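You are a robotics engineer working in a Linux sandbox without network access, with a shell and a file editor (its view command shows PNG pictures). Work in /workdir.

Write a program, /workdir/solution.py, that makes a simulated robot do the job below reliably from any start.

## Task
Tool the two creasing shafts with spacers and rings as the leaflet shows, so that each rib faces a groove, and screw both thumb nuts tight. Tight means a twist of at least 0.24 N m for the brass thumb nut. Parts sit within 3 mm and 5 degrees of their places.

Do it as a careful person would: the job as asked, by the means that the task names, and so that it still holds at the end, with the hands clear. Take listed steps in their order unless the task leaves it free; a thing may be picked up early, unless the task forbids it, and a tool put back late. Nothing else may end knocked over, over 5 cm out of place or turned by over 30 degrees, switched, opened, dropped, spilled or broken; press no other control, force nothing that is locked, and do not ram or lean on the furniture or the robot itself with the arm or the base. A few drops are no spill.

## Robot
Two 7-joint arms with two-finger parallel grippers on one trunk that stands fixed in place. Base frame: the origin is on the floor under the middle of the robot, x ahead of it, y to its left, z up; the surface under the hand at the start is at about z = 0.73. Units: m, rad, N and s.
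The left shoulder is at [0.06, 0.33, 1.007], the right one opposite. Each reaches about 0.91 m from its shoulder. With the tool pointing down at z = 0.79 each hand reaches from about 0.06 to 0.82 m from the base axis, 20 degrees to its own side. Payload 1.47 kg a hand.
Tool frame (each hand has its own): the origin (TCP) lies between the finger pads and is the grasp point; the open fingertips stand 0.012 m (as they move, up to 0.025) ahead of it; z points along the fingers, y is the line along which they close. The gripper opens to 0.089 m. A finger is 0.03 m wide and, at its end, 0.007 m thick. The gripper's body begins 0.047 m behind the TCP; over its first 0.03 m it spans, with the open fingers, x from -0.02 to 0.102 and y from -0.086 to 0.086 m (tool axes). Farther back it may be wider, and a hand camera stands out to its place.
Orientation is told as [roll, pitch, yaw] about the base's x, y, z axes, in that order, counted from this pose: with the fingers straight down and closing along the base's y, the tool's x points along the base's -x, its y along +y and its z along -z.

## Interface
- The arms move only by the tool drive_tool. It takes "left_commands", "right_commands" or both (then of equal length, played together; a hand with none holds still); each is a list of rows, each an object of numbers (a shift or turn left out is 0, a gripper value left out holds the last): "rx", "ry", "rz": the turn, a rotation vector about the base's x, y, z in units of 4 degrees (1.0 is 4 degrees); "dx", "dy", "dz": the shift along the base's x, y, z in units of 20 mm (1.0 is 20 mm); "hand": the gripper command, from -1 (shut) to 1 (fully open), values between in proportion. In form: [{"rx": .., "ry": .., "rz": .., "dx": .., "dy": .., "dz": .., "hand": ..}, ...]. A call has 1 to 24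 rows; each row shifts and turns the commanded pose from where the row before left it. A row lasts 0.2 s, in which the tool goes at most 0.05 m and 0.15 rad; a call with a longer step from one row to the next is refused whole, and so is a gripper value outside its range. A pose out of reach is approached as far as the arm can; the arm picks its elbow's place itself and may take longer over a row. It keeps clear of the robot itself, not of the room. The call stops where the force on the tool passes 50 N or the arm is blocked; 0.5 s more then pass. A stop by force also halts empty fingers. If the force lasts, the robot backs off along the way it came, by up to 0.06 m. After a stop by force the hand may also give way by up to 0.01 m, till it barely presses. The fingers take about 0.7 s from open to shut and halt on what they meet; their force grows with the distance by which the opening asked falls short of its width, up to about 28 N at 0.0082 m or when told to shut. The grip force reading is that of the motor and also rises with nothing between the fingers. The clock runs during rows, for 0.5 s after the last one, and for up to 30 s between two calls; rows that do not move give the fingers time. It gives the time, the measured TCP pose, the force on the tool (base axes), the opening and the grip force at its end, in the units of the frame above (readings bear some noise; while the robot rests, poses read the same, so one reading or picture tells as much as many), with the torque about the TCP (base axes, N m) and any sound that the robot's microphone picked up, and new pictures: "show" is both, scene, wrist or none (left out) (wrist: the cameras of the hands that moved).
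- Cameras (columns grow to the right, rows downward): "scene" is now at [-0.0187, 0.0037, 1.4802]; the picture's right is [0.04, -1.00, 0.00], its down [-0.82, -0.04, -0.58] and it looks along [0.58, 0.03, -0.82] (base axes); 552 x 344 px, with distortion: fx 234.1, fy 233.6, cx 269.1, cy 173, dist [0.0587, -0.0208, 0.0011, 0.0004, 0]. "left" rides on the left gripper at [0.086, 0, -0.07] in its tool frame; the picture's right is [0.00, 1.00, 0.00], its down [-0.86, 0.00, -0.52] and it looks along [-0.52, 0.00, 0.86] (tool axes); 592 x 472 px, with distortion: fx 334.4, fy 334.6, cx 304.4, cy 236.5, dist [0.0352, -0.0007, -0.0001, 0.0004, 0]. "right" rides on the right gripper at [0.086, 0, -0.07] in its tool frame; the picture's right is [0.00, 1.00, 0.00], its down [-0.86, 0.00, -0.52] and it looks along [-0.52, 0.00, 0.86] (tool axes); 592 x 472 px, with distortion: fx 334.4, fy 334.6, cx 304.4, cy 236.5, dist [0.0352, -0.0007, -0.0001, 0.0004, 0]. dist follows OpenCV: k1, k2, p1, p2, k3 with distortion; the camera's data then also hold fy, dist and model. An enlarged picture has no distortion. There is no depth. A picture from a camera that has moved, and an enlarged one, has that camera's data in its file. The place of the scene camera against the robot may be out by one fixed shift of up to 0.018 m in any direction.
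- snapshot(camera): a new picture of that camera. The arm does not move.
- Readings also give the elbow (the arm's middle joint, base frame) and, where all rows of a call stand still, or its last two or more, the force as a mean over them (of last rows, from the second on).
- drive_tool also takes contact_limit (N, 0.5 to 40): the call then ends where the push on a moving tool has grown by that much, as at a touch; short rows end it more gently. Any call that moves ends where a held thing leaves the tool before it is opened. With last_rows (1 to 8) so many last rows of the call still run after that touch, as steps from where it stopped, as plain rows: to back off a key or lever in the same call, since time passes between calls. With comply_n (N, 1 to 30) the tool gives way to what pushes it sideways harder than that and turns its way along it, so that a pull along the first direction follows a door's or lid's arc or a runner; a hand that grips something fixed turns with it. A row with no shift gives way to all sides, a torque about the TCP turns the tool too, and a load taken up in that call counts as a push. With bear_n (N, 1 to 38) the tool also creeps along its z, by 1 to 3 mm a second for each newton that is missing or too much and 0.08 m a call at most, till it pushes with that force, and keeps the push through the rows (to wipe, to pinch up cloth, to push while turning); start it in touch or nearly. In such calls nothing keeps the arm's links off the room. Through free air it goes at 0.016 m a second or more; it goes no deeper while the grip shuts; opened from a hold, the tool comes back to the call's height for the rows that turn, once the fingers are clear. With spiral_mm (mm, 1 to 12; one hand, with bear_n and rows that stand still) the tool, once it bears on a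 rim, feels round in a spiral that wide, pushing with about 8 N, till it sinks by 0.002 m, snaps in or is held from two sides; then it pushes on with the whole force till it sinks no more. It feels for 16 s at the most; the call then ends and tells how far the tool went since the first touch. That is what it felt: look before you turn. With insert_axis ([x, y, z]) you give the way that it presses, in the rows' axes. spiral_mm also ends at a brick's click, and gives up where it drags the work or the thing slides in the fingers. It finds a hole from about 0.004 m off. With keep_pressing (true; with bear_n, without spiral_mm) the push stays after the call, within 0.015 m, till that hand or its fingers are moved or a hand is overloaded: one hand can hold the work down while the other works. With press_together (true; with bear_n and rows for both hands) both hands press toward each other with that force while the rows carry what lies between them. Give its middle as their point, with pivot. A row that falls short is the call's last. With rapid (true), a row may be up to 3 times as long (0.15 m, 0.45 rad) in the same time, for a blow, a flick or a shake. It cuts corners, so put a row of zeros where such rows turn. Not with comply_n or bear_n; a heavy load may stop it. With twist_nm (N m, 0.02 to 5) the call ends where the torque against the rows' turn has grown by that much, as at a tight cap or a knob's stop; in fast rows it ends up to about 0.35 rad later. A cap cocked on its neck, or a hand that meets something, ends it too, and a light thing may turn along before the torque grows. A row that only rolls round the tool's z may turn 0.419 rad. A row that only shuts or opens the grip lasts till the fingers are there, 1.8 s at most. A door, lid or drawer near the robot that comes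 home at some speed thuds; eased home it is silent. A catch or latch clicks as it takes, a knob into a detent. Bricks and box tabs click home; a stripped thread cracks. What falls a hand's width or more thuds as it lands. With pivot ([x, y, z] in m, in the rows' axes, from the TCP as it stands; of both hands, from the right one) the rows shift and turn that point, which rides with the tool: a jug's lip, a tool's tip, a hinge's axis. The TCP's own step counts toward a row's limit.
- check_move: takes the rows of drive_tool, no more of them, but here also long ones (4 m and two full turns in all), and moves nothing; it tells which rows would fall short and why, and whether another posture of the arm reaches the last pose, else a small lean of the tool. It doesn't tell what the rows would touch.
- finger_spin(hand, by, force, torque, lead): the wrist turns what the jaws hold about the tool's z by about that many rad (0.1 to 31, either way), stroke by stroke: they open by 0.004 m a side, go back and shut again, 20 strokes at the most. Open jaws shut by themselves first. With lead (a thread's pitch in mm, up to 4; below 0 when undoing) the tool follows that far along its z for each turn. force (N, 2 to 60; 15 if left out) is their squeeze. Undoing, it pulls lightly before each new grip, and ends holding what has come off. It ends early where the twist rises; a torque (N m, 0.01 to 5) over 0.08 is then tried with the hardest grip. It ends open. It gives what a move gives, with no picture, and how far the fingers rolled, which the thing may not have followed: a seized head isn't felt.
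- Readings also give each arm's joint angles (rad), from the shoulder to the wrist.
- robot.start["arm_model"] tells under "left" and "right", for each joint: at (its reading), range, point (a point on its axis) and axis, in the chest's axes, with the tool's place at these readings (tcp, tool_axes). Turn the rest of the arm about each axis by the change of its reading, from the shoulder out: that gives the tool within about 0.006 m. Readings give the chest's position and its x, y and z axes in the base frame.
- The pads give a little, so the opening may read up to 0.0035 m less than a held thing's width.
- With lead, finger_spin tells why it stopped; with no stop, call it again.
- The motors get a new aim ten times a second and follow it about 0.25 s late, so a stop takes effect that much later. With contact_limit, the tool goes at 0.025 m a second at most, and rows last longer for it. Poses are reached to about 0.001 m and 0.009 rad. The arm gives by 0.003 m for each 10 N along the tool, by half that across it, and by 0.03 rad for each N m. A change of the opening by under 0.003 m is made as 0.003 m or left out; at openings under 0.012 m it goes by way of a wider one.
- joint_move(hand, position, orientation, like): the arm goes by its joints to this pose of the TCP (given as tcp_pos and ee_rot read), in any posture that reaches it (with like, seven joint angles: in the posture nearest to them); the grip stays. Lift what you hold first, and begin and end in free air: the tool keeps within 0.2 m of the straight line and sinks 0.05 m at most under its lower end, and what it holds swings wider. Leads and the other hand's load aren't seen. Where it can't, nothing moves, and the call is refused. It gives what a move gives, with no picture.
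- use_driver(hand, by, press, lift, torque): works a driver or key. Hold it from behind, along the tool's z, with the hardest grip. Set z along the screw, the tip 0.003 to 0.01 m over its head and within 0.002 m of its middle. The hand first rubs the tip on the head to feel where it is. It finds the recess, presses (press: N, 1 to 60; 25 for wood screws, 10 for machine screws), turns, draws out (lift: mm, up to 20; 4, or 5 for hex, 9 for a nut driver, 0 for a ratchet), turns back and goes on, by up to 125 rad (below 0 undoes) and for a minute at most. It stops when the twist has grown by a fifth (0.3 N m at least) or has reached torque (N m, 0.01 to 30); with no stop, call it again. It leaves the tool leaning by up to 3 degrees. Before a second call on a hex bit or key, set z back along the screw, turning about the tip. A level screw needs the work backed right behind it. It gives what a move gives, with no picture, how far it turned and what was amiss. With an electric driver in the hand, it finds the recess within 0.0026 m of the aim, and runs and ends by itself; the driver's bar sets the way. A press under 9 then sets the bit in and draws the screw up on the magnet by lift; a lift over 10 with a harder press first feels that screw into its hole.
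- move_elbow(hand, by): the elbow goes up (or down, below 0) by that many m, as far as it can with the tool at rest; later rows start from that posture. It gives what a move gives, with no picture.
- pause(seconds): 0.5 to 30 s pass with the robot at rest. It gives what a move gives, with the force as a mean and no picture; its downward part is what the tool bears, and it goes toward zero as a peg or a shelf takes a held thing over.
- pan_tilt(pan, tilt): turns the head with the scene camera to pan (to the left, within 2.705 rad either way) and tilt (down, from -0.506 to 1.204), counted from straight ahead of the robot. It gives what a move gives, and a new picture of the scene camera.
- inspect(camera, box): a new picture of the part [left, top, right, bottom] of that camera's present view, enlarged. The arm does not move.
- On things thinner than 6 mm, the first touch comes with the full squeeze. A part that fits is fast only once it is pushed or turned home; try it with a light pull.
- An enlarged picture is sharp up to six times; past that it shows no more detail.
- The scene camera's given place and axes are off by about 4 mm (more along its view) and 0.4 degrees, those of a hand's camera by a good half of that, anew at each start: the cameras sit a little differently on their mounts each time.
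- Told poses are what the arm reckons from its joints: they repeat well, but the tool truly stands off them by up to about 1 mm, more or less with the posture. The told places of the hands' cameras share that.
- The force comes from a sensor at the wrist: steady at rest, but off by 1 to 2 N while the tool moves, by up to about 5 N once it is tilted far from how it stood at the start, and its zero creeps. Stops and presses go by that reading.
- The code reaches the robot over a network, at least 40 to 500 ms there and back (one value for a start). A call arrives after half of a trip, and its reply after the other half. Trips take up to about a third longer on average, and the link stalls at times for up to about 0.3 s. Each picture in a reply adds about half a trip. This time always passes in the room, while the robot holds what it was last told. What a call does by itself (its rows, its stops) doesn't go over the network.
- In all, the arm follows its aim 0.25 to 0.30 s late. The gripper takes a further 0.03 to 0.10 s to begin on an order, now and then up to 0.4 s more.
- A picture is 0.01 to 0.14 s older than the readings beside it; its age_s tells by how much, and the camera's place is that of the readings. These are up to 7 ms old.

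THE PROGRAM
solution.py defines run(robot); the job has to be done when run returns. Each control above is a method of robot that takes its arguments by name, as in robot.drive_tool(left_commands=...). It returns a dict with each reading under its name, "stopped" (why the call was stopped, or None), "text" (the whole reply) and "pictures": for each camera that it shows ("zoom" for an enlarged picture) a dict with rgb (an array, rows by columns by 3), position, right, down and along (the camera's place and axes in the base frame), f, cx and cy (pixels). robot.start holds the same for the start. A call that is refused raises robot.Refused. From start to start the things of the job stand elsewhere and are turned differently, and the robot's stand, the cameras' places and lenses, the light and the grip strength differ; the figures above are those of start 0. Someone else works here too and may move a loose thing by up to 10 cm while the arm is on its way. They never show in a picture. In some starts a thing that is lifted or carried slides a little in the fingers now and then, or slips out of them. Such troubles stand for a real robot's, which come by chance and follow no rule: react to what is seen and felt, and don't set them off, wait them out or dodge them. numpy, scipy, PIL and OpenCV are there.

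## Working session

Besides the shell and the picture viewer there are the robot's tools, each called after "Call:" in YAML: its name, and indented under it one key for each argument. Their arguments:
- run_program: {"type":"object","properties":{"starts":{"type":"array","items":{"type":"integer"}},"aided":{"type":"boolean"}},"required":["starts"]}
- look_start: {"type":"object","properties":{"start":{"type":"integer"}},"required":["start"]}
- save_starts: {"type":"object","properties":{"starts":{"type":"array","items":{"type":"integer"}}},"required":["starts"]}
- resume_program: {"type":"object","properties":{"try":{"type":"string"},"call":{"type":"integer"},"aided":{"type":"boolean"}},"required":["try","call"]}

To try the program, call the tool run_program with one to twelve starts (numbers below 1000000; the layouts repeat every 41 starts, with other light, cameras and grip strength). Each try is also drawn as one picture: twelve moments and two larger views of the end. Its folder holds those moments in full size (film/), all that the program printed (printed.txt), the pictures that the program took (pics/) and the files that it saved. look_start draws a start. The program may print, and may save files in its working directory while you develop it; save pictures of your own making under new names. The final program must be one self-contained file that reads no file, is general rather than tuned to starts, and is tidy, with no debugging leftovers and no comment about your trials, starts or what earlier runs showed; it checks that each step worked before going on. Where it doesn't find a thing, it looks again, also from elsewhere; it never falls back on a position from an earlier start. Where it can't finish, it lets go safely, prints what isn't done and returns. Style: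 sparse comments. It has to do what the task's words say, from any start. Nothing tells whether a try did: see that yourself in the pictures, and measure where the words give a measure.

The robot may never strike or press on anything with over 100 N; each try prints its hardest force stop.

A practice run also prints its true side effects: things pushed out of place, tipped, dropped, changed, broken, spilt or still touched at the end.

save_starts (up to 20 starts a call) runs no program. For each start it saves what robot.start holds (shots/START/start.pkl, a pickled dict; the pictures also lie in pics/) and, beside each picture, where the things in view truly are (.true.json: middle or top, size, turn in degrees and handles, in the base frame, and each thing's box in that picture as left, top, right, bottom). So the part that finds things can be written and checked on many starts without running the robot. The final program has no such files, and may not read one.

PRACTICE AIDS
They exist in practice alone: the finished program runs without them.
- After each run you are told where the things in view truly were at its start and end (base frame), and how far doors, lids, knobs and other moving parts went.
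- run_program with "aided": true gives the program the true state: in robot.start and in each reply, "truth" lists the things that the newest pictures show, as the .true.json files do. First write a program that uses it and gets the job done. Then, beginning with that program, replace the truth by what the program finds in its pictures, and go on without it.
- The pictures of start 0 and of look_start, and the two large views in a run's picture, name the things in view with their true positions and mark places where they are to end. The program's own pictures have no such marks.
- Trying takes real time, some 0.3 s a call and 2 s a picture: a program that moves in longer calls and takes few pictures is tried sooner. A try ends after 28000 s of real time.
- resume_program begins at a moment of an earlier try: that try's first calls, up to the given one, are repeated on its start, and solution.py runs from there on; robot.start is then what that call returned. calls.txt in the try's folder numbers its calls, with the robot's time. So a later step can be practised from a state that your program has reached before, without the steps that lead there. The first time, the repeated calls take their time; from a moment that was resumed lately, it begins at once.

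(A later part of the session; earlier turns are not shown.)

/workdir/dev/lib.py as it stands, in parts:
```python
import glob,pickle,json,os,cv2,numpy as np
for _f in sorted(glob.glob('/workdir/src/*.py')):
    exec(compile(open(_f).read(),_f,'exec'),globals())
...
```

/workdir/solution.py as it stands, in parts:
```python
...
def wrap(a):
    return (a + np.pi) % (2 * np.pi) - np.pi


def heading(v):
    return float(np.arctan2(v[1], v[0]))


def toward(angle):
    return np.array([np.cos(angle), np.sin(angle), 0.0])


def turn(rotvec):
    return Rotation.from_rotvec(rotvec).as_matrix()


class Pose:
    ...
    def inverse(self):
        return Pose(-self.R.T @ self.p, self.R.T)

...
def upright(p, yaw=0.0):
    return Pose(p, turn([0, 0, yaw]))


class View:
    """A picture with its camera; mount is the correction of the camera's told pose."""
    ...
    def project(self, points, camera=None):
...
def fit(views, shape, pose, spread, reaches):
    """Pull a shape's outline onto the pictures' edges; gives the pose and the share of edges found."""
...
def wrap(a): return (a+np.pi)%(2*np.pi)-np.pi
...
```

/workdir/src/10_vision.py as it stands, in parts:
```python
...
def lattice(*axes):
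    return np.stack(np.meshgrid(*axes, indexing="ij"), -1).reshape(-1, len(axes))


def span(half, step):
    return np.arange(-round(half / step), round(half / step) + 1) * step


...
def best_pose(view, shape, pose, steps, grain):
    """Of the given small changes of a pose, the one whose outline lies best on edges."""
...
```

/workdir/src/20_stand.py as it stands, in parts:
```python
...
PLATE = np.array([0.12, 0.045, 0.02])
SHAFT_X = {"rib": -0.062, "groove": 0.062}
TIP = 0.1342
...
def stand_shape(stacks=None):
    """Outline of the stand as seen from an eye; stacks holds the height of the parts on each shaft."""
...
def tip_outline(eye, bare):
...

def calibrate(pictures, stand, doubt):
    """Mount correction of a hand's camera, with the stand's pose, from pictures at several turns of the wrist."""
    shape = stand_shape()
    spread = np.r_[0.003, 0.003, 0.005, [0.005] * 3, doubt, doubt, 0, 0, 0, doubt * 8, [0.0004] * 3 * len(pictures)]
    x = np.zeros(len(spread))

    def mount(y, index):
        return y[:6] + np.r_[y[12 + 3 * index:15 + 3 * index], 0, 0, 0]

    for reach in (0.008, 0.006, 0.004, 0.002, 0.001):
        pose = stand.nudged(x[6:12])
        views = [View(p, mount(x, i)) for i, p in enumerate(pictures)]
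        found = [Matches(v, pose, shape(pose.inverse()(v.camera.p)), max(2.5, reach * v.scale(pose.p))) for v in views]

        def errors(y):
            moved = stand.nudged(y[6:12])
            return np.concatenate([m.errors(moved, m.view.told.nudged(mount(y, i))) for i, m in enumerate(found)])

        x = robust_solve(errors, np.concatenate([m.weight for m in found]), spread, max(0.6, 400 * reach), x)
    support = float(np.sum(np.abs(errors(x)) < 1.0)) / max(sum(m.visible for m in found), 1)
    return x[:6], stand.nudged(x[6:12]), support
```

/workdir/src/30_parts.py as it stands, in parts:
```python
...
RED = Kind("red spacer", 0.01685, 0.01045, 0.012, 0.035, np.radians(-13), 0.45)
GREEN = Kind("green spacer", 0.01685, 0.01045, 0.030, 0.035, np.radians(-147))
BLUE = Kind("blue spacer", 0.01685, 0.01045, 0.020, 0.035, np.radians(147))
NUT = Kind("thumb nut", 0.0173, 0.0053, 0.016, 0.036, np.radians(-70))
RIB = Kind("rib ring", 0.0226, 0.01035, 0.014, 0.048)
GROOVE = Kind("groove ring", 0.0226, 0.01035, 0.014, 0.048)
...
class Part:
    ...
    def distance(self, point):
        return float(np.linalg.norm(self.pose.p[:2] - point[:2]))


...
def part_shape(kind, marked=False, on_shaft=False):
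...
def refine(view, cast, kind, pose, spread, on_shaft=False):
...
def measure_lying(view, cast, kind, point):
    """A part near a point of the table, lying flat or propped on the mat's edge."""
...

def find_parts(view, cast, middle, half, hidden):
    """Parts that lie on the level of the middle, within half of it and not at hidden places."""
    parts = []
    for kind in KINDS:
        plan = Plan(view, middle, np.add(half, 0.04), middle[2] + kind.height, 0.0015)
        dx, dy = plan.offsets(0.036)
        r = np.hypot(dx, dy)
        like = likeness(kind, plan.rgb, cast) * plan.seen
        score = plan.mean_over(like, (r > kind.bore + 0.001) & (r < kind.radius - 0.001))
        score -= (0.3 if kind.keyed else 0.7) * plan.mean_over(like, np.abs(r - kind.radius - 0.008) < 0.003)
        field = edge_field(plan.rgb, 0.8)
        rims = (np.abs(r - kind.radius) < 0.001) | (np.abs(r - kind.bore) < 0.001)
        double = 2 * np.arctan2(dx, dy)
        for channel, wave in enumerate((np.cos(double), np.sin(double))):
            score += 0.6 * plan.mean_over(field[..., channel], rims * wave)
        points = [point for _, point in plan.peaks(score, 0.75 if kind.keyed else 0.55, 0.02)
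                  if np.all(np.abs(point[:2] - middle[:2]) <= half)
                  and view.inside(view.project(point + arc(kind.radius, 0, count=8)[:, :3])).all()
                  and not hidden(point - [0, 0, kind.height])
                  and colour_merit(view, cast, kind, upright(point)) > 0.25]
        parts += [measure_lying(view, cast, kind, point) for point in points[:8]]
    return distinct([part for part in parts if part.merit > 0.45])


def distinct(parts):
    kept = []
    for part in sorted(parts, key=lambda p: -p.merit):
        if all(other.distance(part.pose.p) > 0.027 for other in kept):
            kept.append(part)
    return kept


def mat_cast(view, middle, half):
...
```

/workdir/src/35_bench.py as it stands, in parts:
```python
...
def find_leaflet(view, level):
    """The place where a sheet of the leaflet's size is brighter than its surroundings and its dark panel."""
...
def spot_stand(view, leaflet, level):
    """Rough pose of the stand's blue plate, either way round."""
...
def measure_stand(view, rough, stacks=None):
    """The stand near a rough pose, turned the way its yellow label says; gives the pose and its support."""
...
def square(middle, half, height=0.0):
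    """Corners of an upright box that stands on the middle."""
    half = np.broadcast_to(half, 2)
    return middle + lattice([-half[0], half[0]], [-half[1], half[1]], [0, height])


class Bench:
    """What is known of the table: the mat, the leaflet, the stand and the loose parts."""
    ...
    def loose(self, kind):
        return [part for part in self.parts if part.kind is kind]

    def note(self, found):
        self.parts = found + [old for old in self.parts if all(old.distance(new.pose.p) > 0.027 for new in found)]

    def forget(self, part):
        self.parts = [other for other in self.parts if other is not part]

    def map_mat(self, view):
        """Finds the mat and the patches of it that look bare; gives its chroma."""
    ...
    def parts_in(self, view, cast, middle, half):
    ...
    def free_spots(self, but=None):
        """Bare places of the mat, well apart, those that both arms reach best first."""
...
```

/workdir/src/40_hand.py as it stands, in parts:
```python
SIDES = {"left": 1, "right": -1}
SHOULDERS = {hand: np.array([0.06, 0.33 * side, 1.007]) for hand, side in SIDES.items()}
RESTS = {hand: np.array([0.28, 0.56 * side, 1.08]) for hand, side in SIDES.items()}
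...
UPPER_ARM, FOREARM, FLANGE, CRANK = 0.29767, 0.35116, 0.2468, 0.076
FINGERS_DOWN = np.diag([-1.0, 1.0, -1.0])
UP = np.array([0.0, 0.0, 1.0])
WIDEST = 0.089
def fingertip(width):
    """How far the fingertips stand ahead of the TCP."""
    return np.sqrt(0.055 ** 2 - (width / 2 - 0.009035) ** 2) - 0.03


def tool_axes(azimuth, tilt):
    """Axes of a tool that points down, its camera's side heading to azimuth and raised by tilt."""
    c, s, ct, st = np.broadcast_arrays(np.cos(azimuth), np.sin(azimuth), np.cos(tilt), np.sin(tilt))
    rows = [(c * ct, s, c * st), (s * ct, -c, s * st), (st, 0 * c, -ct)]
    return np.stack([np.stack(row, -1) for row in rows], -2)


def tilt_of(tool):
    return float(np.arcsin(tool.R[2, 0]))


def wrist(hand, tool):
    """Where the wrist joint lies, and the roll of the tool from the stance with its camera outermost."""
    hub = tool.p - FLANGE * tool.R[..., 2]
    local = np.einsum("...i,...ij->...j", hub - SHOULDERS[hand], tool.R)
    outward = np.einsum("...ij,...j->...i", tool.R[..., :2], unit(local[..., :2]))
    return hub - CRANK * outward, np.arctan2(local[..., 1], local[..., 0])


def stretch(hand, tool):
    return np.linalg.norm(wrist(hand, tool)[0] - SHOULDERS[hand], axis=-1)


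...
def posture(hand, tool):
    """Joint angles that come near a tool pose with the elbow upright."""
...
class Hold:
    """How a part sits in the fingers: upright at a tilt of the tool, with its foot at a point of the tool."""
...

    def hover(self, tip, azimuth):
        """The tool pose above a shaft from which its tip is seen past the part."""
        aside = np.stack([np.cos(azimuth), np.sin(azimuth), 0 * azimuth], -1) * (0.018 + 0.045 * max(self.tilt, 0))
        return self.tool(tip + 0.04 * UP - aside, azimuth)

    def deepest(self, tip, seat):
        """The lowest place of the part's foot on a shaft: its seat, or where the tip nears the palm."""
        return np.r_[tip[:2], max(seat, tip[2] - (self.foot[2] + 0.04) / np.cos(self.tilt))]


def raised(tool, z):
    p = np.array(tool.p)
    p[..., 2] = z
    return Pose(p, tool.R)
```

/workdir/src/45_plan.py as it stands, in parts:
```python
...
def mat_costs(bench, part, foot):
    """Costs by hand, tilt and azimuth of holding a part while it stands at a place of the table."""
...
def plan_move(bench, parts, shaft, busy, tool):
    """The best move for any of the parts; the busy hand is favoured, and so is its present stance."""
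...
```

View /tmp/m.png

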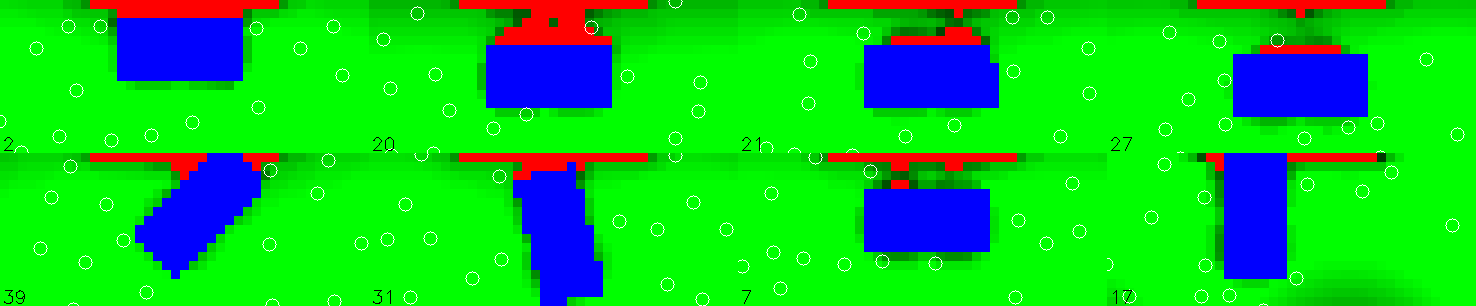

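```bash
cd /workdir; cat > src/50_arm.py <<'E'
class Unfinished(Exception):
    pass


class Lost(Exception):
    """The held part has left the fingers."""


def zoom(robot, camera, lens, pose, points, mount):
    """An enlarged view of the points from a camera at a pose."""
    pixels = lens.project(points, pose)
    low = np.clip(pixels.min(axis=0), 0, lens.size - 41)
    high = np.clip(pixels.max(axis=0), low + 40, lens.size - 1)
    return View(robot.inspect(camera=camera, box=[int(v) for v in (*low, *high)])["pictures"]["zoom"], mount)


def between(start, end, shift, angle):
    """Poses along the straight way from start to end, at most shift and angle apart."""
    rotvec = Rotation.from_matrix(end.R @ start.R.T).as_rotvec()
    count = int(max(1, np.ceil(np.linalg.norm(end.p - start.p) / shift), np.ceil(np.linalg.norm(rotvec) / angle)))
    return [Pose(start.p + s * (end.p - start.p), turn(s * rotvec) @ start.R) for s in np.arange(1, count + 1) / count]


def angle_between(a, b):
    return Rotation.from_matrix(a.R @ b.R.T).magnitude()


class Arm:
    def __init__(self, robot, name):
        self.robot, self.name = robot, name
        self.hold = self.mount = self.cast = None
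        self.read(robot.start)
        self.lens = View(robot.start["pictures"][name])
        self.eye = self.pose.inverse() * self.lens.told

    def read(self, reply):
        def get(key):
            return reply[f"{self.name}_{key}"]

        self.pose = Pose(get("tcp_pos"), Rotation.from_euler("xyz", get("ee_rot")).as_matrix() @ FINGERS_DOWN)
        self.width, self.joints = get("gripper_width"), np.array(get("joint angles"))
        self.force, self.torque = np.array(get("wrist_force")), np.array(get("wrist_torque"))
        self.stopped = reply["stopped"]
        self.time = reply["time_s"]  # dbg
        if self.stopped or "reach" in reply["text"]:  # dbg
            log("  stop", self.name, self.pose.p.round(4), self.force, self.torque, self.width, [l[:110] for l in reply["text"].split("\n") if not l.startswith(("left_", "right_", "chest", "head", "time", "left j", "right j"))])  # dbg
        if self.hold and self.width < self.hold.kind.width - 0.012:
            self.hold = None
            raise Lost

    def drive(self, rows, **options):
        """Plays rows; says whether they ran through without a stop."""
        for first in range(0, len(rows), 24):
            self.read(self.robot.drive_tool(**{f"{self.name}_commands": rows[first:first + 24]}, **options))
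            if self.stopped:
                return False
        return True

    def follow(self, poses, **options):
        rows = []
        for a, b in zip([self.pose] + poses, poses):
            step = np.r_[(b.p - a.p) / 0.02, Rotation.from_matrix(b.R @ a.R.T).as_rotvec(degrees=True) / 4]
            rows.append(dict(zip(("dx", "dy", "dz", "rx", "ry", "rz"), map(float, step))))
        return self.drive(rows, **options)

    def move(self, pose, shift=0.03):
        return self.follow(between(self.pose, pose, shift, 0.14))

    def feel(self, pose, limit, shift=0.02):
        """Goes slowly to a pose and stops at a touch; says whether the way was free."""
        return self.follow(between(self.pose, pose, shift, 0.05), contact_limit=limit)

    def settle(self, pose):
        for _ in range(3):
            self.move(pose)
            if np.linalg.norm(self.pose.p - pose.p) < 0.0005 and angle_between(self.pose, pose) < 0.006:
                break

    def open(self, width):
        self.hold = None
        if abs(width - self.width) > 0.003:
            self.drive([{"hand": float(np.clip(2 * width / WIDEST - 1, -1, 1))}])

    def shut(self, kind):
        """Shuts the fingers; says whether they hold something as wide as the kind."""
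        self.drive([{"hand": -1.0}])
        return -0.006 < self.width - kind.width < 0.004

    def within_reach(self, pose):
        """The pose, drawn in or pushed out from the shoulder as far as the arm needs."""
        outward = toward(heading(pose.p - SHOULDERS[self.name]))
        for _ in range(3):
            length = stretch(self.name, pose)
            pose = Pose(pose.p + (np.clip(length, 0.2, UPPER_ARM + FOREARM - 0.003) - length) * outward, pose.R)
        return pose

    def rise(self, z):
        if self.pose.p[2] < z - 0.002:
            self.follow([self.within_reach(pose) if pose.p[2] > z - 0.1 else pose
                         for pose in between(self.pose, raised(self.pose, z), 0.03, 0.14)])

    def travel(self, goal):
        """Goes above everything to a pose, rolling the way round that the wrist allows."""
        goal, start = self.within_reach(goal), self.pose

        def roll(pose):
            return wrap(pose.yaw - heading(pose.p - SHOULDERS[self.name]))

        poses = []
        for s in np.linspace(0, 1, 301):
            p = start.p + s * (goal.p - start.p)
            azimuth = heading(p - SHOULDERS[self.name]) + (1 - s) * roll(start) + s * roll(goal)
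            poses.append(self.within_reach(Pose(p, tool_axes(azimuth, (1 - s) * tilt_of(start) + s * tilt_of(goal)))))
        way = [start]
        for pose, after in zip(poses, poses[1:]):
            if np.linalg.norm(after.p - way[-1].p) > 0.04 or angle_between(after, way[-1]) > 0.145:
                way.append(pose)
        self.follow(way[1:] + [goal])
        astray = np.linalg.norm(self.pose.p - goal.p) > 0.005 or angle_between(self.pose, goal) > 0.03
        log("  travel", self.name, self.time, self.joints.round(2), posture(self.name, goal).round(2), astray)  # dbg
        if astray or (not self.hold and np.abs(self.joints - posture(self.name, goal))[[2, 6]].max() > 0.5):
            self.repose(goal)

    def repose(self, pose):
        angles = Rotation.from_matrix(pose.R @ FINGERS_DOWN).as_euler("xyz")
        try:
            self.read(self.robot.joint_move(hand=self.name, position=pose.p.tolist(), orientation=angles.tolist(),
                                            like=posture(self.name, pose).tolist()))
        except self.robot.Refused as why:
            log("  refused", why)  # dbg
            self.move(pose)
        log("  repose", self.time, self.joints.round(2))  # dbg

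    def rest(self):
        point = RESTS[self.name]
        return Pose(point, tool_axes(heading(point - SHOULDERS[self.name]) - 1.5 * SIDES[self.name], 0))

    def picture(self):
        return self.robot.snapshot(camera=self.name)["pictures"][self.name]

    def look(self, points):
        return zoom(self.robot, self.name, self.lens, self.pose * self.eye, points, self.mount)
E
cat > src/60_job.py <<'E'
# The leaflet's steps; None stands for the ring that belongs on the shaft.
STEPS = (RED, None, GREEN, None, BLUE, None, RED, NUT)
RINGS = {"rib": RIB, "groove": GROOVE}
HEAD_POSES = ((0.0, 0.92), (0.25, 0.8), (-0.25, 0.8), (0.0, 1.1))
PITCH, TIGHT = 0.003, 0.3


class Job:
    def __init__(self, robot):
        self.robot, self.bench = robot, Bench()
        self.arms = {name: Arm(robot, name) for name in HANDS}
        self.busy = self.scene = self.scene_mount = None
        self.todo = [(kind or RINGS[shaft], shaft) for step, kind in enumerate(STEPS)
                     for shaft in list(SHAFT_X)[::-1 if step % 2 else 1]]

    @property
    def carry(self):
        return self.bench.level + CARRY

    def park(self):
        if self.busy:
            arm, self.busy = self.arms[self.busy], None
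            arm.rise(self.carry)
            arm.travel(arm.rest())

    def engage(self, hand):
        arm = self.arms[hand]
        if self.busy != hand:
            self.park()
            self.busy = hand
        if arm.mount is None:
            self.calibrate(arm)
        return arm

    def scene_zoom(self, points):
        return zoom(self.robot, "scene", self.scene, self.scene.camera, points, self.scene_mount)

    def find_stand(self):
        """Finds the leaflet and the stand with the head's camera; gives that camera's view of the stand."""
        self.park()
        bench = self.bench
        for pan, tilt in HEAD_POSES:
            self.overview = self.robot.pan_tilt(pan=pan, tilt=tilt)["pictures"]["scene"]
            self.scene = View(self.overview, self.scene_mount)
            leaflet = find_leaflet(self.scene, bench.level)
            rough = leaflet and spot_stand(self.scene, leaflet, bench.level)
            if rough:
                view = self.scene_zoom(square(rough.p, 0.16, TIP))
                stand, support = measure_stand(view, rough, bench.stacks)
                log("stand", stand.p.round(4), np.degrees(stand.yaw).round(1), round(support, 2), "leaflet", leaflet.p.round(3))  # dbg
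                if support > 0.45:
                    bench.leaflet, bench.stand = leaflet, upright(np.r_[stand.p[:2], bench.level + PLATE[2]], stand.yaw)
                    return stand
        raise Unfinished("the stand was not found")

    def calibrate(self, arm):
        """Fits the hand camera's mount and the stand's pose to pictures taken round the wrist."""
        bench, shoulder = self.bench, SHOULDERS[arm.name]
        for nearer in (0.02, 0.08, -0.03):
            azimuth = heading(bench.stand.p - shoulder)
            point = shoulder + min(np.linalg.norm((bench.stand.p - shoulder)[:2]) - nearer, 0.66) * toward(azimuth)
            pictures = []
            for roll in np.array([-2.4, -0.8, 0.8, 2.4]) * SIDES[arm.name]:
                arm.travel(raised(Pose(point, tool_axes(azimuth + roll, 0)), self.carry + 0.01))
                pictures.append(arm.picture())
            views = [View(picture) for picture in pictures]
            rough = max((measure_stand(view, bench.stand, bench.stacks) for view in views), key=lambda r: r[1])[0]
            rough = upright(np.r_[rough.p[:2], bench.stand.p[2]], rough.yaw)
            mount, stand, support = calibrate(pictures, rough, bench.stacks)
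            log("calibrated", arm.name, (mount * 1000).round(1), stand.p.round(4), np.degrees(stand.yaw).round(2), round(support, 2))  # dbg
            if support > 0.55:
                arm.mount, bench.stand = mount, stand
                arm.cast = np.median([mat_cast(view, bench.leaflet([-0.17, 0, 0]), (0.14, 0.3)) for view in views], axis=0)
                return
        raise Unfinished("the stand was not seen well from the hand")

    def survey(self, shoulder_room=0.0):
        """Looks for loose parts with the head's camera."""
        self.park()
        bench = self.bench
        self.scene = View(self.robot.snapshot(camera="scene")["pictures"]["scene"], self.scene_mount)
        cast = bench.map_mat(self.scene)
        low, high = bench.mat.min(axis=0) - 0.05, bench.mat.max(axis=0) + 0.05
        high[0] = bench.leaflet.p[0] + 0.1
        half = (high - low)[:2] / [4, 6]
        found = []
        for middle in lattice(low[0] + half[0] * np.array([1, 3]), low[1] + half[1] * np.array([1, 3, 5]), [bench.level]):
            found += bench.parts_in(self.scene_zoom(square(middle, half + 0.04, 0.03)), cast, middle, half + 0.012)
        bench.parts = distinct(found)
        log("survey", [(p.kind.name[:3], *p.foot[:2].round(3).tolist(), round(p.merit, 2)) for p in bench.parts])  # dbg

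    def look_around(self, arm, point, half=0.1):
        found = self.bench.parts_in(arm.look(square(point, half + 0.025, 0.03)), arm.cast, point, (half, half))
        self.bench.note(found)
        log("  seen", [(p.kind.name[:3], *p.foot.round(4).tolist(), round(p.merit, 2), round(p.pose.lean, 2), round(np.degrees(p.pose.yaw)) if p.marked else "") for p in found])  # dbg
        return found

    def search(self, kind):
        """Looks for a part of the kind from the head, then from the hands all over the mat."""
        self.survey()
        bench = self.bench
        low, high = bench.mat.min(axis=0), bench.mat.max(axis=0)
        xs = np.linspace(low[0] + 0.06, bench.leaflet.p[0] - 0.06, 2)
        places = [np.array([x, y, bench.level]) for x in xs for y in np.linspace(low[1] + 0.05, high[1] - 0.05, 5)]
        for point in sorted(places, key=lambda p: min(np.linalg.norm(p - s) for s in SHOULDERS.values())):
            if bench.loose(kind):
                return
            arm = self.engage("left" if point[1] > 0 else "right")
            arm.travel(raised(Pose(point, tool_axes(heading(point - SHOULDERS[arm.name]), 0.3)), self.carry + 0.06))
            self.look_around(arm, point, 0.14)
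        if not bench.loose(kind):
            raise Unfinished(f"no {kind.name} was found")

    def touch_mat(self, arm):
        """Feels the mat's height with shut fingers."""
        bench = self.bench
        probe = Part(RED, upright([0, 0, 0]))
        options = [(mat_costs(bench, probe, spot)[HANDS.index(arm.name), 0], spot) for spot in bench.free_spots()[:12]]
        for costs, spot in sorted(options, key=lambda option: option[0].min())[:3]:
            tool = Pose(spot + (fingertip(0) + 0.02) * UP, tool_axes(AZIMUTHS[costs.argmin()], 0))
            arm.travel(raised(tool, self.carry))
            if not np.isfinite(costs.min()) or any(p.distance(spot) < 0.05 for p in self.look_around(arm, spot)):
                continue
            arm.open(0.0)
            touched = arm.feel(tool, 10) and not arm.feel(Pose(tool.p - 0.035 * UP, tool.R), 3, 0.002)
            level = arm.pose.p[2] - fingertip(arm.width)
            arm.rise(self.carry)
            log("touch", spot.round(3), touched, level)  # dbg
            if touched and abs(level - bench.level) < 0.012:
                lift = (level - bench.level) * UP
                arm.mount = arm.mount - np.r_[arm.eye.R.T @ lift, 0, 0, 0]
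                bench.level, bench.stand, bench.leaflet = level, Pose(lift) * bench.stand, Pose(lift) * bench.leaflet
                return

    def prepare(self):
        for arm in self.arms.values():
            arm.repose(arm.rest())
        seen = self.find_stand()
        bench = self.bench
        arm = self.engage("left" if bench.stand.p[1] > 0 else "right")
        self.scene_mount = np.r_[self.scene.told.R.T @ (bench.stand.p - seen.p), 0, 0, 0]
        bench.leaflet = find_leaflet(View(self.overview, self.scene_mount), bench.level) or bench.leaflet
        self.survey()
        self.touch_mat(self.engage(arm.name))

    def fetch(self, kind, shaft):
        """Picks up a part of the kind; gives the move that it is in, or None."""
        bench, seen = self.bench, []
        for _ in range(8):
            if not bench.loose(kind):
                self.search(kind)
            move = plan_move(bench, bench.loose(kind), shaft, self.busy, self.arms[self.busy or "left"].pose)
            if move is None:
                raise Unfinished(f"no {kind.name} lies where a hand can take it")
            log("plan", kind.name, shaft, move.hand, move.part.foot.round(3), "tilt", move.hold.tilt, "az", round(move.take, 2), round(move.give, 2), "spot", move.spot, "cost", round(move.cost, 1))  # dbg
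            arm = self.engage(move.hand)
            arm.open(kind.opening)
            arm.travel(raised(move.hold.tool(move.part.foot, move.take), self.carry))
            bench.forget(move.part)
            if move.part in seen:
                taken = self.grasp(arm, move)
                arm.rise(self.carry)
                if taken:
                    return move
            seen = self.look_around(arm, move.part.foot)
        return None

    def grasp(self, arm, move):
        part, hold = move.part, move.hold
        tool = hold.tool(part.foot, move.take)
        arm.move(raised(tool, self.bench.level + CLEAR + 0.04))
        if not arm.feel(Pose(tool.p + 0.05 * UP, tool.R), 10):
            return False
        again = measure_lying(arm.look(square(part.foot, 0.04, part.kind.height)), arm.cast, part.kind, part.pose.p)
        log("  close", ((again.foot - part.foot) * 1000).round(1), round(again.merit, 2), round(again.pose.lean, 2), np.degrees(wrap(again.pose.yaw - part.pose.yaw)).round(1))  # dbg
        if again.merit < 0.4 or (again.marked and abs(wrap(again.pose.yaw - part.pose.yaw)) > 0.15):
            return False
        middle = (again.foot + again.pose.p) / 2
        tool = hold.tool(np.r_[middle[:2], np.clip(again.foot[2], self.bench.level - 0.002, self.bench.level)], move.take)
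        arm.move(Pose(tool.p + 0.035 * UP, tool.R))
        if not arm.feel(tool, 5, 0.004) and arm.pose.p[2] > tool.p[2] + 0.004:
            return False
        if not arm.shut(part.kind):
            log("  empty", arm.width)  # dbg
            arm.open(part.kind.opening)
            return False
        foot = hold.tool(np.zeros(3), arm.pose.yaw).inverse()(np.r_[middle[:2], again.foot[2]] - arm.pose.p + hold.tool(np.zeros(3), arm.pose.yaw).p)
        arm.hold = Hold(part.kind, hold.tilt, foot * [1, 0, 1], again.pose.yaw - arm.pose.yaw)
        log("  held", arm.width, (hold.foot * 1000).round(1), (foot * 1000).round(1))  # dbg
        return True

    def put_down(self, arm, spot, azimuth):
        hold = arm.hold
        tool = hold.tool(spot, azimuth)
        arm.travel(raised(tool, self.carry))
        arm.move(raised(tool, self.bench.level + CLEAR + 0.04))
        arm.feel(Pose(tool.p + 0.01 * UP, tool.R), 8)
        arm.feel(Pose(tool.p - 0.006 * UP, tool.R), 3, 0.002)
        pose = hold.part(arm.pose)
        arm.open(hold.kind.opening)
        arm.rise(self.carry)
        self.bench.note([Part(hold.kind, upright(spot + hold.kind.height * UP, pose.yaw), marked=hold.kind.keyed)])

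    def sight(self, arm, shaft, azimuth):
        """From above a shaft, measures its tip and how the part sits in the fingers; gives the tip."""
        bench, hold = self.bench, arm.hold
        tip = bench.shaft(shaft, TIP)
        arm.travel(hold.hover(tip, azimuth))
        expected = hold.part(arm.pose)
        view = arm.look(np.vstack([square(expected.p, 0.028, -hold.kind.height), square(tip, 0.015, -0.03)]))
        part = measure_held(view, arm.cast, hold.kind, Pose(expected.p, expected.R @ turn([0, 0, -hold.spin])))
        seen, support = measure_tip(view, Pose(bench.shaft(shaft, 0), bench.stand.R), bench.stacks[shaft])
        arm.hold = hold.seen_as(arm.pose, part) if part.merit > 0.3 else hold
        log("  sight", "part", round(part.merit, 2), ((arm.hold.foot - hold.foot) * 1000).round(1), "tilt", round(arm.hold.tilt - hold.tilt, 3), "spin", np.degrees(wrap(arm.hold.spin - hold.spin)).round(1), part.marked, "tip", round(support, 2), ((seen - tip) * 1000).round(1))  # dbg
        return seen if support > 0.4 else None

    def thread(self, arm, shaft, azimuth):
        """Lowers the held spacer or ring over a shaft; says whether it went on."""
        bench = self.bench
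        seat = bench.shaft(shaft, bench.stacks[shaft])[2]
        for attempt in range(4):
            tip = self.sight(arm, shaft, azimuth)
            if tip is None:
                continue
            hold = arm.hold
            if hold.kind.keyed:
                azimuth = bench.stand.yaw - hold.spin
            arm.move(hold.tool(tip + 0.012 * UP, azimuth))
            arm.settle(hold.tool(tip - 0.012 * UP, azimuth))
            goal = hold.deepest(tip, seat + 0.0005)
            arm.feel(hold.tool(goal, azimuth), 12, 0.003)
            foot = arm.pose(hold.foot)
            log("  thread", ((foot - goal) * 1000).round(1), "depth", round(1000 * (tip[2] - foot[2]), 1), arm.force, arm.torque)  # dbg
            if foot[2] < max(seat + 0.003, tip[2] - 0.036):
                return True
            arm.rise(self.carry)
        return False

    def seated(self, arm, kind, shaft):
        """Whether a part of the kind is seen on top of the shaft's stack."""
        bench = self.bench
        top = bench.shaft(shaft, bench.stacks[shaft] + kind.height)
        arm.rise(self.carry - 0.02)
        arm.move(arm.within_reach(Pose(arm.pose.p + 0.035 * toward(arm.pose.yaw), arm.pose.R)))
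        part = measure_seated(arm.look(square(top - 0.02 * UP, 0.032, 0.04)), arm.cast, kind, Pose(top, bench.stand.R))
        log("  seated", kind.name, round(part.merit, 2), ((part.pose.p - top) * 1000).round(1), np.degrees(wrap(part.pose.yaw - bench.stand.yaw)).round(1) if part.marked else "", arm.time)  # dbg
        arm.rise(self.carry)
        return part.merit > 0.3 and abs(part.pose.p[2] - top[2]) < 0.005

    def screw(self, arm, shaft, azimuth):
        log("NUT")  # dbg
        self.robot.pause(seconds=0.5)  # dbg
        raise Unfinished("nut")

    def add(self, kind, shaft):
        for _ in range(8):
            try:
                move = self.fetch(kind, shaft)
                if move is None:
                    continue
                arm = self.arms[move.hand]
                if move.spot is not None:
                    self.put_down(arm, move.spot, move.give)
                    continue
                if not (self.screw if kind is NUT else self.thread)(arm, shaft, move.give):
                    raise Unfinished("did not go on")
                arm.open(kind.width + 0.012)
                self.seated(arm, kind, shaft)
                self.bench.stacks[shaft] += kind.height
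                return
            except Lost:
                log("LOST")  # dbg
                self.survey()
        raise Unfinished(f"the {kind.name} could not be put on")

    def work(self):
        self.prepare()
        while self.todo:
            self.add(*self.todo[0])
            self.todo.pop(0)


def log(*words):  # dbg
    print(*words, flush=True)  # dbg


def run(robot):
    job = Job(robot)
    try:
        job.work()
    except Unfinished as why:
        print(f"Stopped: {why}. Not done:", ", ".join(f"{kind.name} on the {shaft} shaft" for kind, shaft in job.todo))
    job.park()
E
python3 - <<'E'
s=open('src/20_stand.py').read()
s=s.replace("def calibrate(pictures, stand, doubt):","def calibrate(pictures, stand, stacks):").replace("    shape = stand_shape()\n","    shape = stand_shape(stacks)\n").replace("doubt, doubt, 0, 0, 0, doubt * 8,","0.004, 0.004, 0, 0, 0, 0.03,")
s=s.replace('''def calibrate(''','''def measure_tip(view, foot, stack):
    """The tip of the shaft that stands near a pose, and its support."""
    def shape(eye):
        return tip_outline(eye, stack < 0.108)

    pose = best_pose(view, shape, foot, lattice(span(0.005, 0.0005), span(0.005, 0.0005), [0], [0], [0], [0]), 0.0003)
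    pose, support = fit([view], shape, pose, [0.002, 0.002, 0, 0, 0, 0], (0.001, 0.0006, 0.0004))
    return pose([0, 0, TIP]), support


def calibrate(''')
open('src/20_stand.py','w').write(s)

s=open('src/30_parts.py').read()
s=s.replace('''def find_parts(''','''def measure_held(view, cast, kind, pose):
    """A part near a pose whose y lies along the grip: it may have slid and swung between the pads."""
    shape = part_shape(kind)
    near = best_pose(view, shape, pose, lattice(span(0.003, 0.0005), span(0.001, 0.0005), [0], [0], [0], [0]), 0.0004)
    part = refine(view, cast, kind, near, [0.001, 0.001, 0.0004, 0.003, 0.005, 0])
    if part.merit < 0.75:
        steps = lattice(span(0.014, 0.001), [0], span(0.009, 0.001), [0], span(0.42, 0.06), [0])
        other = refine(view, cast, kind, best_pose(view, shape, pose, steps, 0.0006), [0.002, 0.001, 0.002, 0.005, 0.06, 0])
        if other.merit > part.merit + 0.08:
            return other
    return part


def measure_seated(view, cast, kind, pose):
    """A part on a shaft, near the height of a pose."""
    steps = lattice(span(0.001, 0.0005), span(0.001, 0.0005), span(0.006, 0.001), [0], [0], [0])
    near = best_pose(view, part_shape(kind, on_shaft=True), pose, steps, 0.0005)
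    return refine(view, cast, kind, near, [0.0005, 0.0005, 0.002, 0, 0, 0], on_shaft=True)


def find_parts(''')
open('src/30_parts.py','w').write(s)

s=open('src/40_hand.py').read()
s=s.replace('''    def hover(self''','''    def seen_as(self, tool, part):
        """This hold, corrected by a sight of the part."""
        axes = tool_axes(0, self.tilt) @ tool.R.T @ part.pose.R
        tilt = self.tilt + np.arctan2(axes[0, 2], axes[2, 2])
        spin = heading((tool_axes(0, tilt) @ tool.R.T @ part.pose.R)[:, 0]) if part.marked else self.spin
        return Hold(self.kind, tilt, tool.inverse()(part.foot), spin)

    def hover(self''')
open('src/40_hand.py','w').write(s)
s=open('src/60_job.py').read()
a=s.index("        foot = hold.tool(np.zeros(3)"); b=s.index("        arm.hold = Hold(part.kind")
s=s[:a]+"        foot = arm.pose.inverse()(np.r_[middle[:2], again.foot[2]])\n"+s[b:]
open('src/60_job.py','w').write(s)
E
cat > dev/build.py <<'E'
import glob,sys,re
parts=[open(f).read().strip('\n') for f in sorted(glob.glob('/workdir/src/*.py'))]
s='\n\n\n'.join(parts)+'\n'
if 'final' in sys.argv:
    s='\n'.join(l for l in s.split('\n') if not l.rstrip().endswith('# dbg'))
    s=re.sub(r'\n{4,}','\n\n\n',s)
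compile(s,'solution.py','exec')
open('/workdir/solution.py','w').write(s); print(len(s.split('\n')),'lines')
E
python3 dev/build.py
```

```text
1361 lines
```

Call:
run_program:
  starts: [0,20]

```text
start 0: the program ran to its end; ended at 659 s after 430 calls; force stops 0; side effects: none; picture: runs/012_start0/film.png
truly, at the start (base frame, m): creasing shaft stand middle [0.51, 0.112, 0.813], turned 10.0 degrees; red spacer middle [0.452, 0.298, 0.742], turned 160.0 degrees; rib ring middle [0.324, 0.355, 0.743], turned 140.0 degrees; green spacer middle [0.612, 0.327, 0.751], turned 60.0 degrees; rib ring middle [0.544, 0.224, 0.743], turned -100.0 degrees; blue spacer middle [0.391, 0.237, 0.746], turned -149.0 degrees; rib ring middle [0.411, 0.411, 0.743], turned -166.0 degrees; red spacer middle [0.624, 0.39, 0.742], turned -114.0 degrees; red spacer middle [0.633, -0.109, 0.742], turned 96.0 degrees; groove ring middle [0.578, -0.25, 0.743], turned 103.0 degrees; green spacer middle [0.353, -0.278, 0.751], turned 27.0 degrees; groove ring middle [0.357, -0.141, 0.743], turned -96.0 degrees; blue spacer middle [0.519, -0.313, 0.746], turned 14.0 degrees; groove ring middle [0.679, -0.208, 0.743], turned 29.0 degrees; red spacer middle [0.499, -0.006, 0.742], turned -89.0 degrees; brass thumb nut middle [0.515, 0.311, 0.744], turned 162.0 degrees
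truly, at the end (base frame, m): creasing shaft stand middle [0.51, 0.112, 0.813], turned 10.0 degrees; red spacer middle [0.571, 0.122, 0.762], turned 148.0 degrees; rib ring middle [0.324, 0.355, 0.743], turned 140.0 degrees; green spacer middle [0.612, 0.327, 0.751], turned 60.0 degrees; rib ring middle [0.544, 0.224, 0.743], turned -100.0 degrees; blue spacer middle [0.391, 0.237, 0.746], turned -149.0 degrees; rib ring middle [0.411, 0.411, 0.743], turned -166.0 degrees; red spacer middle [0.624, 0.39, 0.742], turned -114.0 degrees; red spacer middle [0.633, -0.109, 0.742], turned 96.0 degrees; groove ring middle [0.578, -0.25, 0.743], turned 103.0 degrees; green spacer middle [0.353, -0.278, 0.751], turned 27.0 degrees; groove ring middle [0.357, -0.141, 0.743], turned -96.0 degrees; blue spacer middle [0.519, -0.313, 0.746], turned 14.0 degrees; groove ring middle [0.679, -0.208, 0.743], turned 29.0 degrees; red spacer middle [0.449, 0.102, 0.762], turned -90.0 degrees; brass thumb nut middle [0.515, 0.311, 0.744], turned 162.0 degrees
-0.4] 0.34 0.0 0.2
  seen [('gro', 0.357, -0.1421, 0.7373, 0.9, 0.02, -96)]
plan groove ring groove left [ 0.357 -0.142  0.737] tilt 0.0 az 0.0 1.85 spot None cost 0.0
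  travel left 599.6 [ 0.96  0.3   0.05  1.68 -0.02  1.16  1.02] [1.01 0.3  0.   1.68 0.   1.16 1.01] False
  close [ 0.2  0.3 -0.7] 0.34 0.0 0.3
  seen [('gro', 0.3567, -0.142, 0.7372, 0.88, 0.02, -96)]
plan groove ring groove left [ 0.357 -0.142  0.737] tilt 0.0 az 0.0 1.85 spot None cost 0.0
  travel left 608.5 [ 0.98  0.3   0.04  1.68 -0.01  1.16  1.01] [1.01 0.3  0.   1.68 0.   1.16 1.01] False
  close [ 0.3  0.3 -0.5] 0.34 0.0 0.3
  seen [('gro', 0.3568, -0.1418, 0.7374, 0.9, 0.02, -96)]
plan groove ring groove left [ 0.357 -0.142  0.737] tilt 0.0 az 0.0 1.85 spot None cost 0.0
  travel left 617.7 [ 0.96  0.3   0.06  1.67 -0.02  1.17  1.03] [1.01 0.3  0.   1.68 0.   1.16 1.01] False
  close [ 0.1  0.  -0.8] 0.34 0.0 0.3
  seen [('gro', 0.3572, -0.142, 0.7374, 0.9, 0.02, -96)]
plan groove ring groove left [ 0.357 -0.142  0.737] tilt 0.0 az 0.0 1.85 spot None cost 0.0
  travel left 626.6 [ 0.98  0.3   0.04  1.68 -0.01  1.16  1.02] [1.01 0.3  0.   1.68 0.   1.16 1.01] False
  close [-0.   0.  -0.5] 0.34 0.01 0.3
  seen [('gro', 0.357, -0.1419, 0.7372, 0.9, 0.02, -96)]
plan groove ring groove left [ 0.357 -0.142  0.737] tilt 0.0 az 0.0 1.85 spot None cost 0.0
  travel left 635.5 [ 0.96  0.3   0.06  1.68 -0.02  1.17  1.02] [1.01 0.3  0.   1.68 0.   1.16 1.01] False
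  close [ 0.1  0.1 -0.7] 0.34 0.0 0.2
  seen [('gro', 0.3569, -0.142, 0.7375, 0.9, 0.02, -96)]
plan groove ring groove left [ 0.357 -0.142  0.738] tilt 0.0 az 0.0 1.85 spot None cost 0.0
  travel left 644.5 [ 0.98  0.3   0.04  1.67 -0.01  1.17  1.02] [1.01 0.3  0.   1.68 0.   1.16 1.01] False
  close [-0.1  0.3 -1.1] 0.34 0.0 0.2
  seen [('gro', 0.357, -0.1418, 0.7371, 0.88, 0.02, -96)]
Stopped: the groove ring could not be put on. Not done: groove ring on the groove shaft, rib ring on the rib shaft, green spacer on the rib shaft, green spacer on the groove shaft, groove ring on the groove shaft, rib ring on the rib shaft, blue spacer on the rib shaft, blue spacer on the groove shaft, groove ring on the groove shaft, rib ring on the rib shaft, red spacer on the rib shaft, red spacer on the groove shaft, thumb nut on the groove shaft, thumb nut on the rib shaft
  travel left 656.6 [ 0.55 -1.   -0.77  2.16 -0.64  1.77 -0.78] [-0.81 -0.54  0.    2.22  0.    1.47 -1.5 ] False
  repose 659.0 [-0.83 -0.55  0.02  2.22  0.    1.47 -1.5 ]

start 20: the program ran to its end; ended at 434 s after 267 calls; force stops 0; side effects: none; picture: runs/012_start20/film.png
truly, at the start (base frame, m): creasing shaft stand middle [0.692, 0.05, 0.813], turned -90.0 degrees; red spacer middle [0.773, 0.415, 0.742], turned -179.0 degrees; rib ring middle [0.514, 0.396, 0.743], turned 39.0 degrees; green spacer middle [0.615, 0.268, 0.751], turned 82.0 degrees; rib ring middle [0.694, 0.3, 0.743], turned -124.0 degrees; blue spacer middle [0.518, 0.303, 0.746], turned -174.0 degrees; rib ring middle [0.575, 0.17, 0.743], turned -100.0 degrees; red spacer middle [0.829, 0.34, 0.742], turned -66.0 degrees; red spacer middle [0.798, -0.047, 0.742], turned -83.0 degrees; groove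 ring middle [0.689, -0.128, 0.743], turned 4.0 degrees; green spacer middle [0.552, -0.235, 0.751], turned -55.0 degrees; groove ring middle [0.605, 0.098, 0.743], turned -100.0 degrees; blue spacer middle [0.677, -0.29, 0.746], turned -90.0 degrees; groove ring middle [0.857, -0.235, 0.743], turned 47.0 degrees; red spacer middle [0.613, -0.286, 0.742], turned -73.0 degrees; brass thumb nut middle [0.664, 0.4, 0.744], turned -67.0 degrees
truly, at the end (base frame, m): creasing shaft stand middle [0.692, 0.05, 0.813], turned -90.0 degrees; rib ring middle [0.514, 0.396, 0.743], turned 39.0 degrees; green spacer middle [0.692, 0.112, 0.797], turned 97.0 degrees; rib ring middle [0.694, 0.3, 0.743], turned -124.0 degrees; blue spacer middle [0.518, 0.303, 0.746], turned -174.0 degrees; rib ring middle [0.692, 0.112, 0.775], turned -91.0 degrees; red spacer middle [0.829, 0.34, 0.742], turned -66.0 degrees; red spacer middle [0.798, -0.047, 0.742], turned -83.0 degrees; groove ring middle [0.692, -0.012, 0.775], turned -93.0 degrees; green spacer middle [0.557, -0.201, 0.752], turned 2.0 degrees; groove ring middle [0.605, 0.098, 0.743], turned -100.0 degrees; blue spacer middle [0.677, -0.29, 0.746], turned -90.0 degrees; groove ring middle [0.857, -0.235, 0.743], turned 47.0 degrees; red spacer middle [0.693, -0.012, 0.762], turned -85.0 degrees; brass thumb nut middle [0.664, 0.4, 0.744], turned -67.0 degrees; brass thumb nut middle [0.751, -0.331, 0.744], turned -151.0 degrees
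 380.3 [-0.11  0.    0.5   1.98  0.    0.86 -0.  ] [ 0.39  0.    0.    1.99  0.    0.85 -0.  ] False
  repose 382.5 [-0.11  0.01  0.5   1.98 -0.01  0.85  0.  ]
  seen []
  travel right 386.7 [-0.42 -0.57 -0.29  2.22 -0.15  1.48 -1.34] [-0.81 -0.54  0.    2.22  0.    1.47 -1.5 ] False
  travel left 390.4 [ 0.26  0.12  0.26  1.85 -0.05  0.88  0.03] [0.51 0.11 0.   1.87 0.   0.87 0.  ] False
  seen [('gro', 0.605, 0.099, 0.7352, 0.77, 0.02, -99)]
  travel left 395.6 [-0.18 -0.62 -0.45  2.21 -0.26  1.51 -1.23] [-0.81 -0.54  0.    2.22  0.    1.47 -1.5 ] False
  travel right 400.1 [ 0.05  0.91 -0.03  0.63  0.03  1.3  -0.01] [ 0.04  0.89  0.    0.68  0.    1.28 -0.  ] False
  seen [('blu', 0.6762, -0.2895, 0.733, 0.94, 0.01, ''), ('thu', 0.7502, -0.331, 0.7323, 0.91, 0.01, ''), ('gro', 0.857, -0.2331, 0.7342, 0.63, 0.04, 45)]
  travel right 405.6 [-0.44 -0.56 -0.26  2.22 -0.14  1.48 -1.34] [-0.81 -0.54  0.    2.22  0.    1.47 -1.5 ] False
  travel left 409.4 [ 0.    0.94 -0.3   0.6   0.26  1.32 -0.07] [-0.1   0.92  0.    0.61  0.    1.3   0.  ] False
  seen [('red', 0.8289, 0.3402, 0.7346, 0.95, 0.0, ''), ('rib', 0.6932, 0.3001, 0.7338, 0.86, 0.02, -124)]
  travel left 411.7 [ 0.22  0.94 -0.24  0.6   0.21  1.31 -0.06] [0.14 0.94 0.   0.59 0.   1.31 0.  ] False
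  seen [('red', 0.8287, 0.3413, 0.7331, 0.97, 0.01, ''), ('rib', 0.693, 0.3012, 0.7334, 0.88, 0.02, -125)]
  travel left 416.2 [-0.09 -0.65 -0.5   2.2  -0.3   1.53 -1.18] [-0.81 -0.54  0.    2.22  0.    1.47 -1.5 ] False
  travel right 420.3 [ 0.24  0.94  0.1   0.58 -0.09  1.32  0.02] [ 0.27  0.94  0.    0.59  0.    1.31 -0.  ] False
  seen [('red', 0.7985, -0.047, 0.7349, 0.96, 0.01, ''), ('gro', 0.8572, -0.2353, 0.7343, 0.94, 0.02, 47)]
  travel right 424.7 [-0.46 -0.57 -0.26  2.22 -0.13  1.47 -1.35] [-0.81 -0.54  0.    2.22  0.    1.47 -1.5 ] False
  travel left 429.0 [ 0.39  0.97 -0.12  0.52  0.1   1.35 -0.03] [ 0.36  0.94  0.    0.59  0.    1.31 -0.  ] False
  seen [('red', 0.7975, -0.0465, 0.7331, 0.99, 0.0, '')]
Stopped: no green spacer was found. Not done: green spacer on the groove shaft, groove ring on the groove shaft, rib ring on the rib shaft, blue spacer on the rib shaft, blue spacer on the groove shaft, groove ring on the groove shaft, rib ring on the rib shaft, red spacer on the rib shaft, red spacer on the groove shaft, thumb nut on the groove shaft, thumb nut on the rib shaft
  travel left 433.6 [-0.1  -0.64 -0.5   2.21 -0.28  1.52 -1.19] [-0.81 -0.54  0.    2.22  0.    1.47 -1.5 ] False
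```

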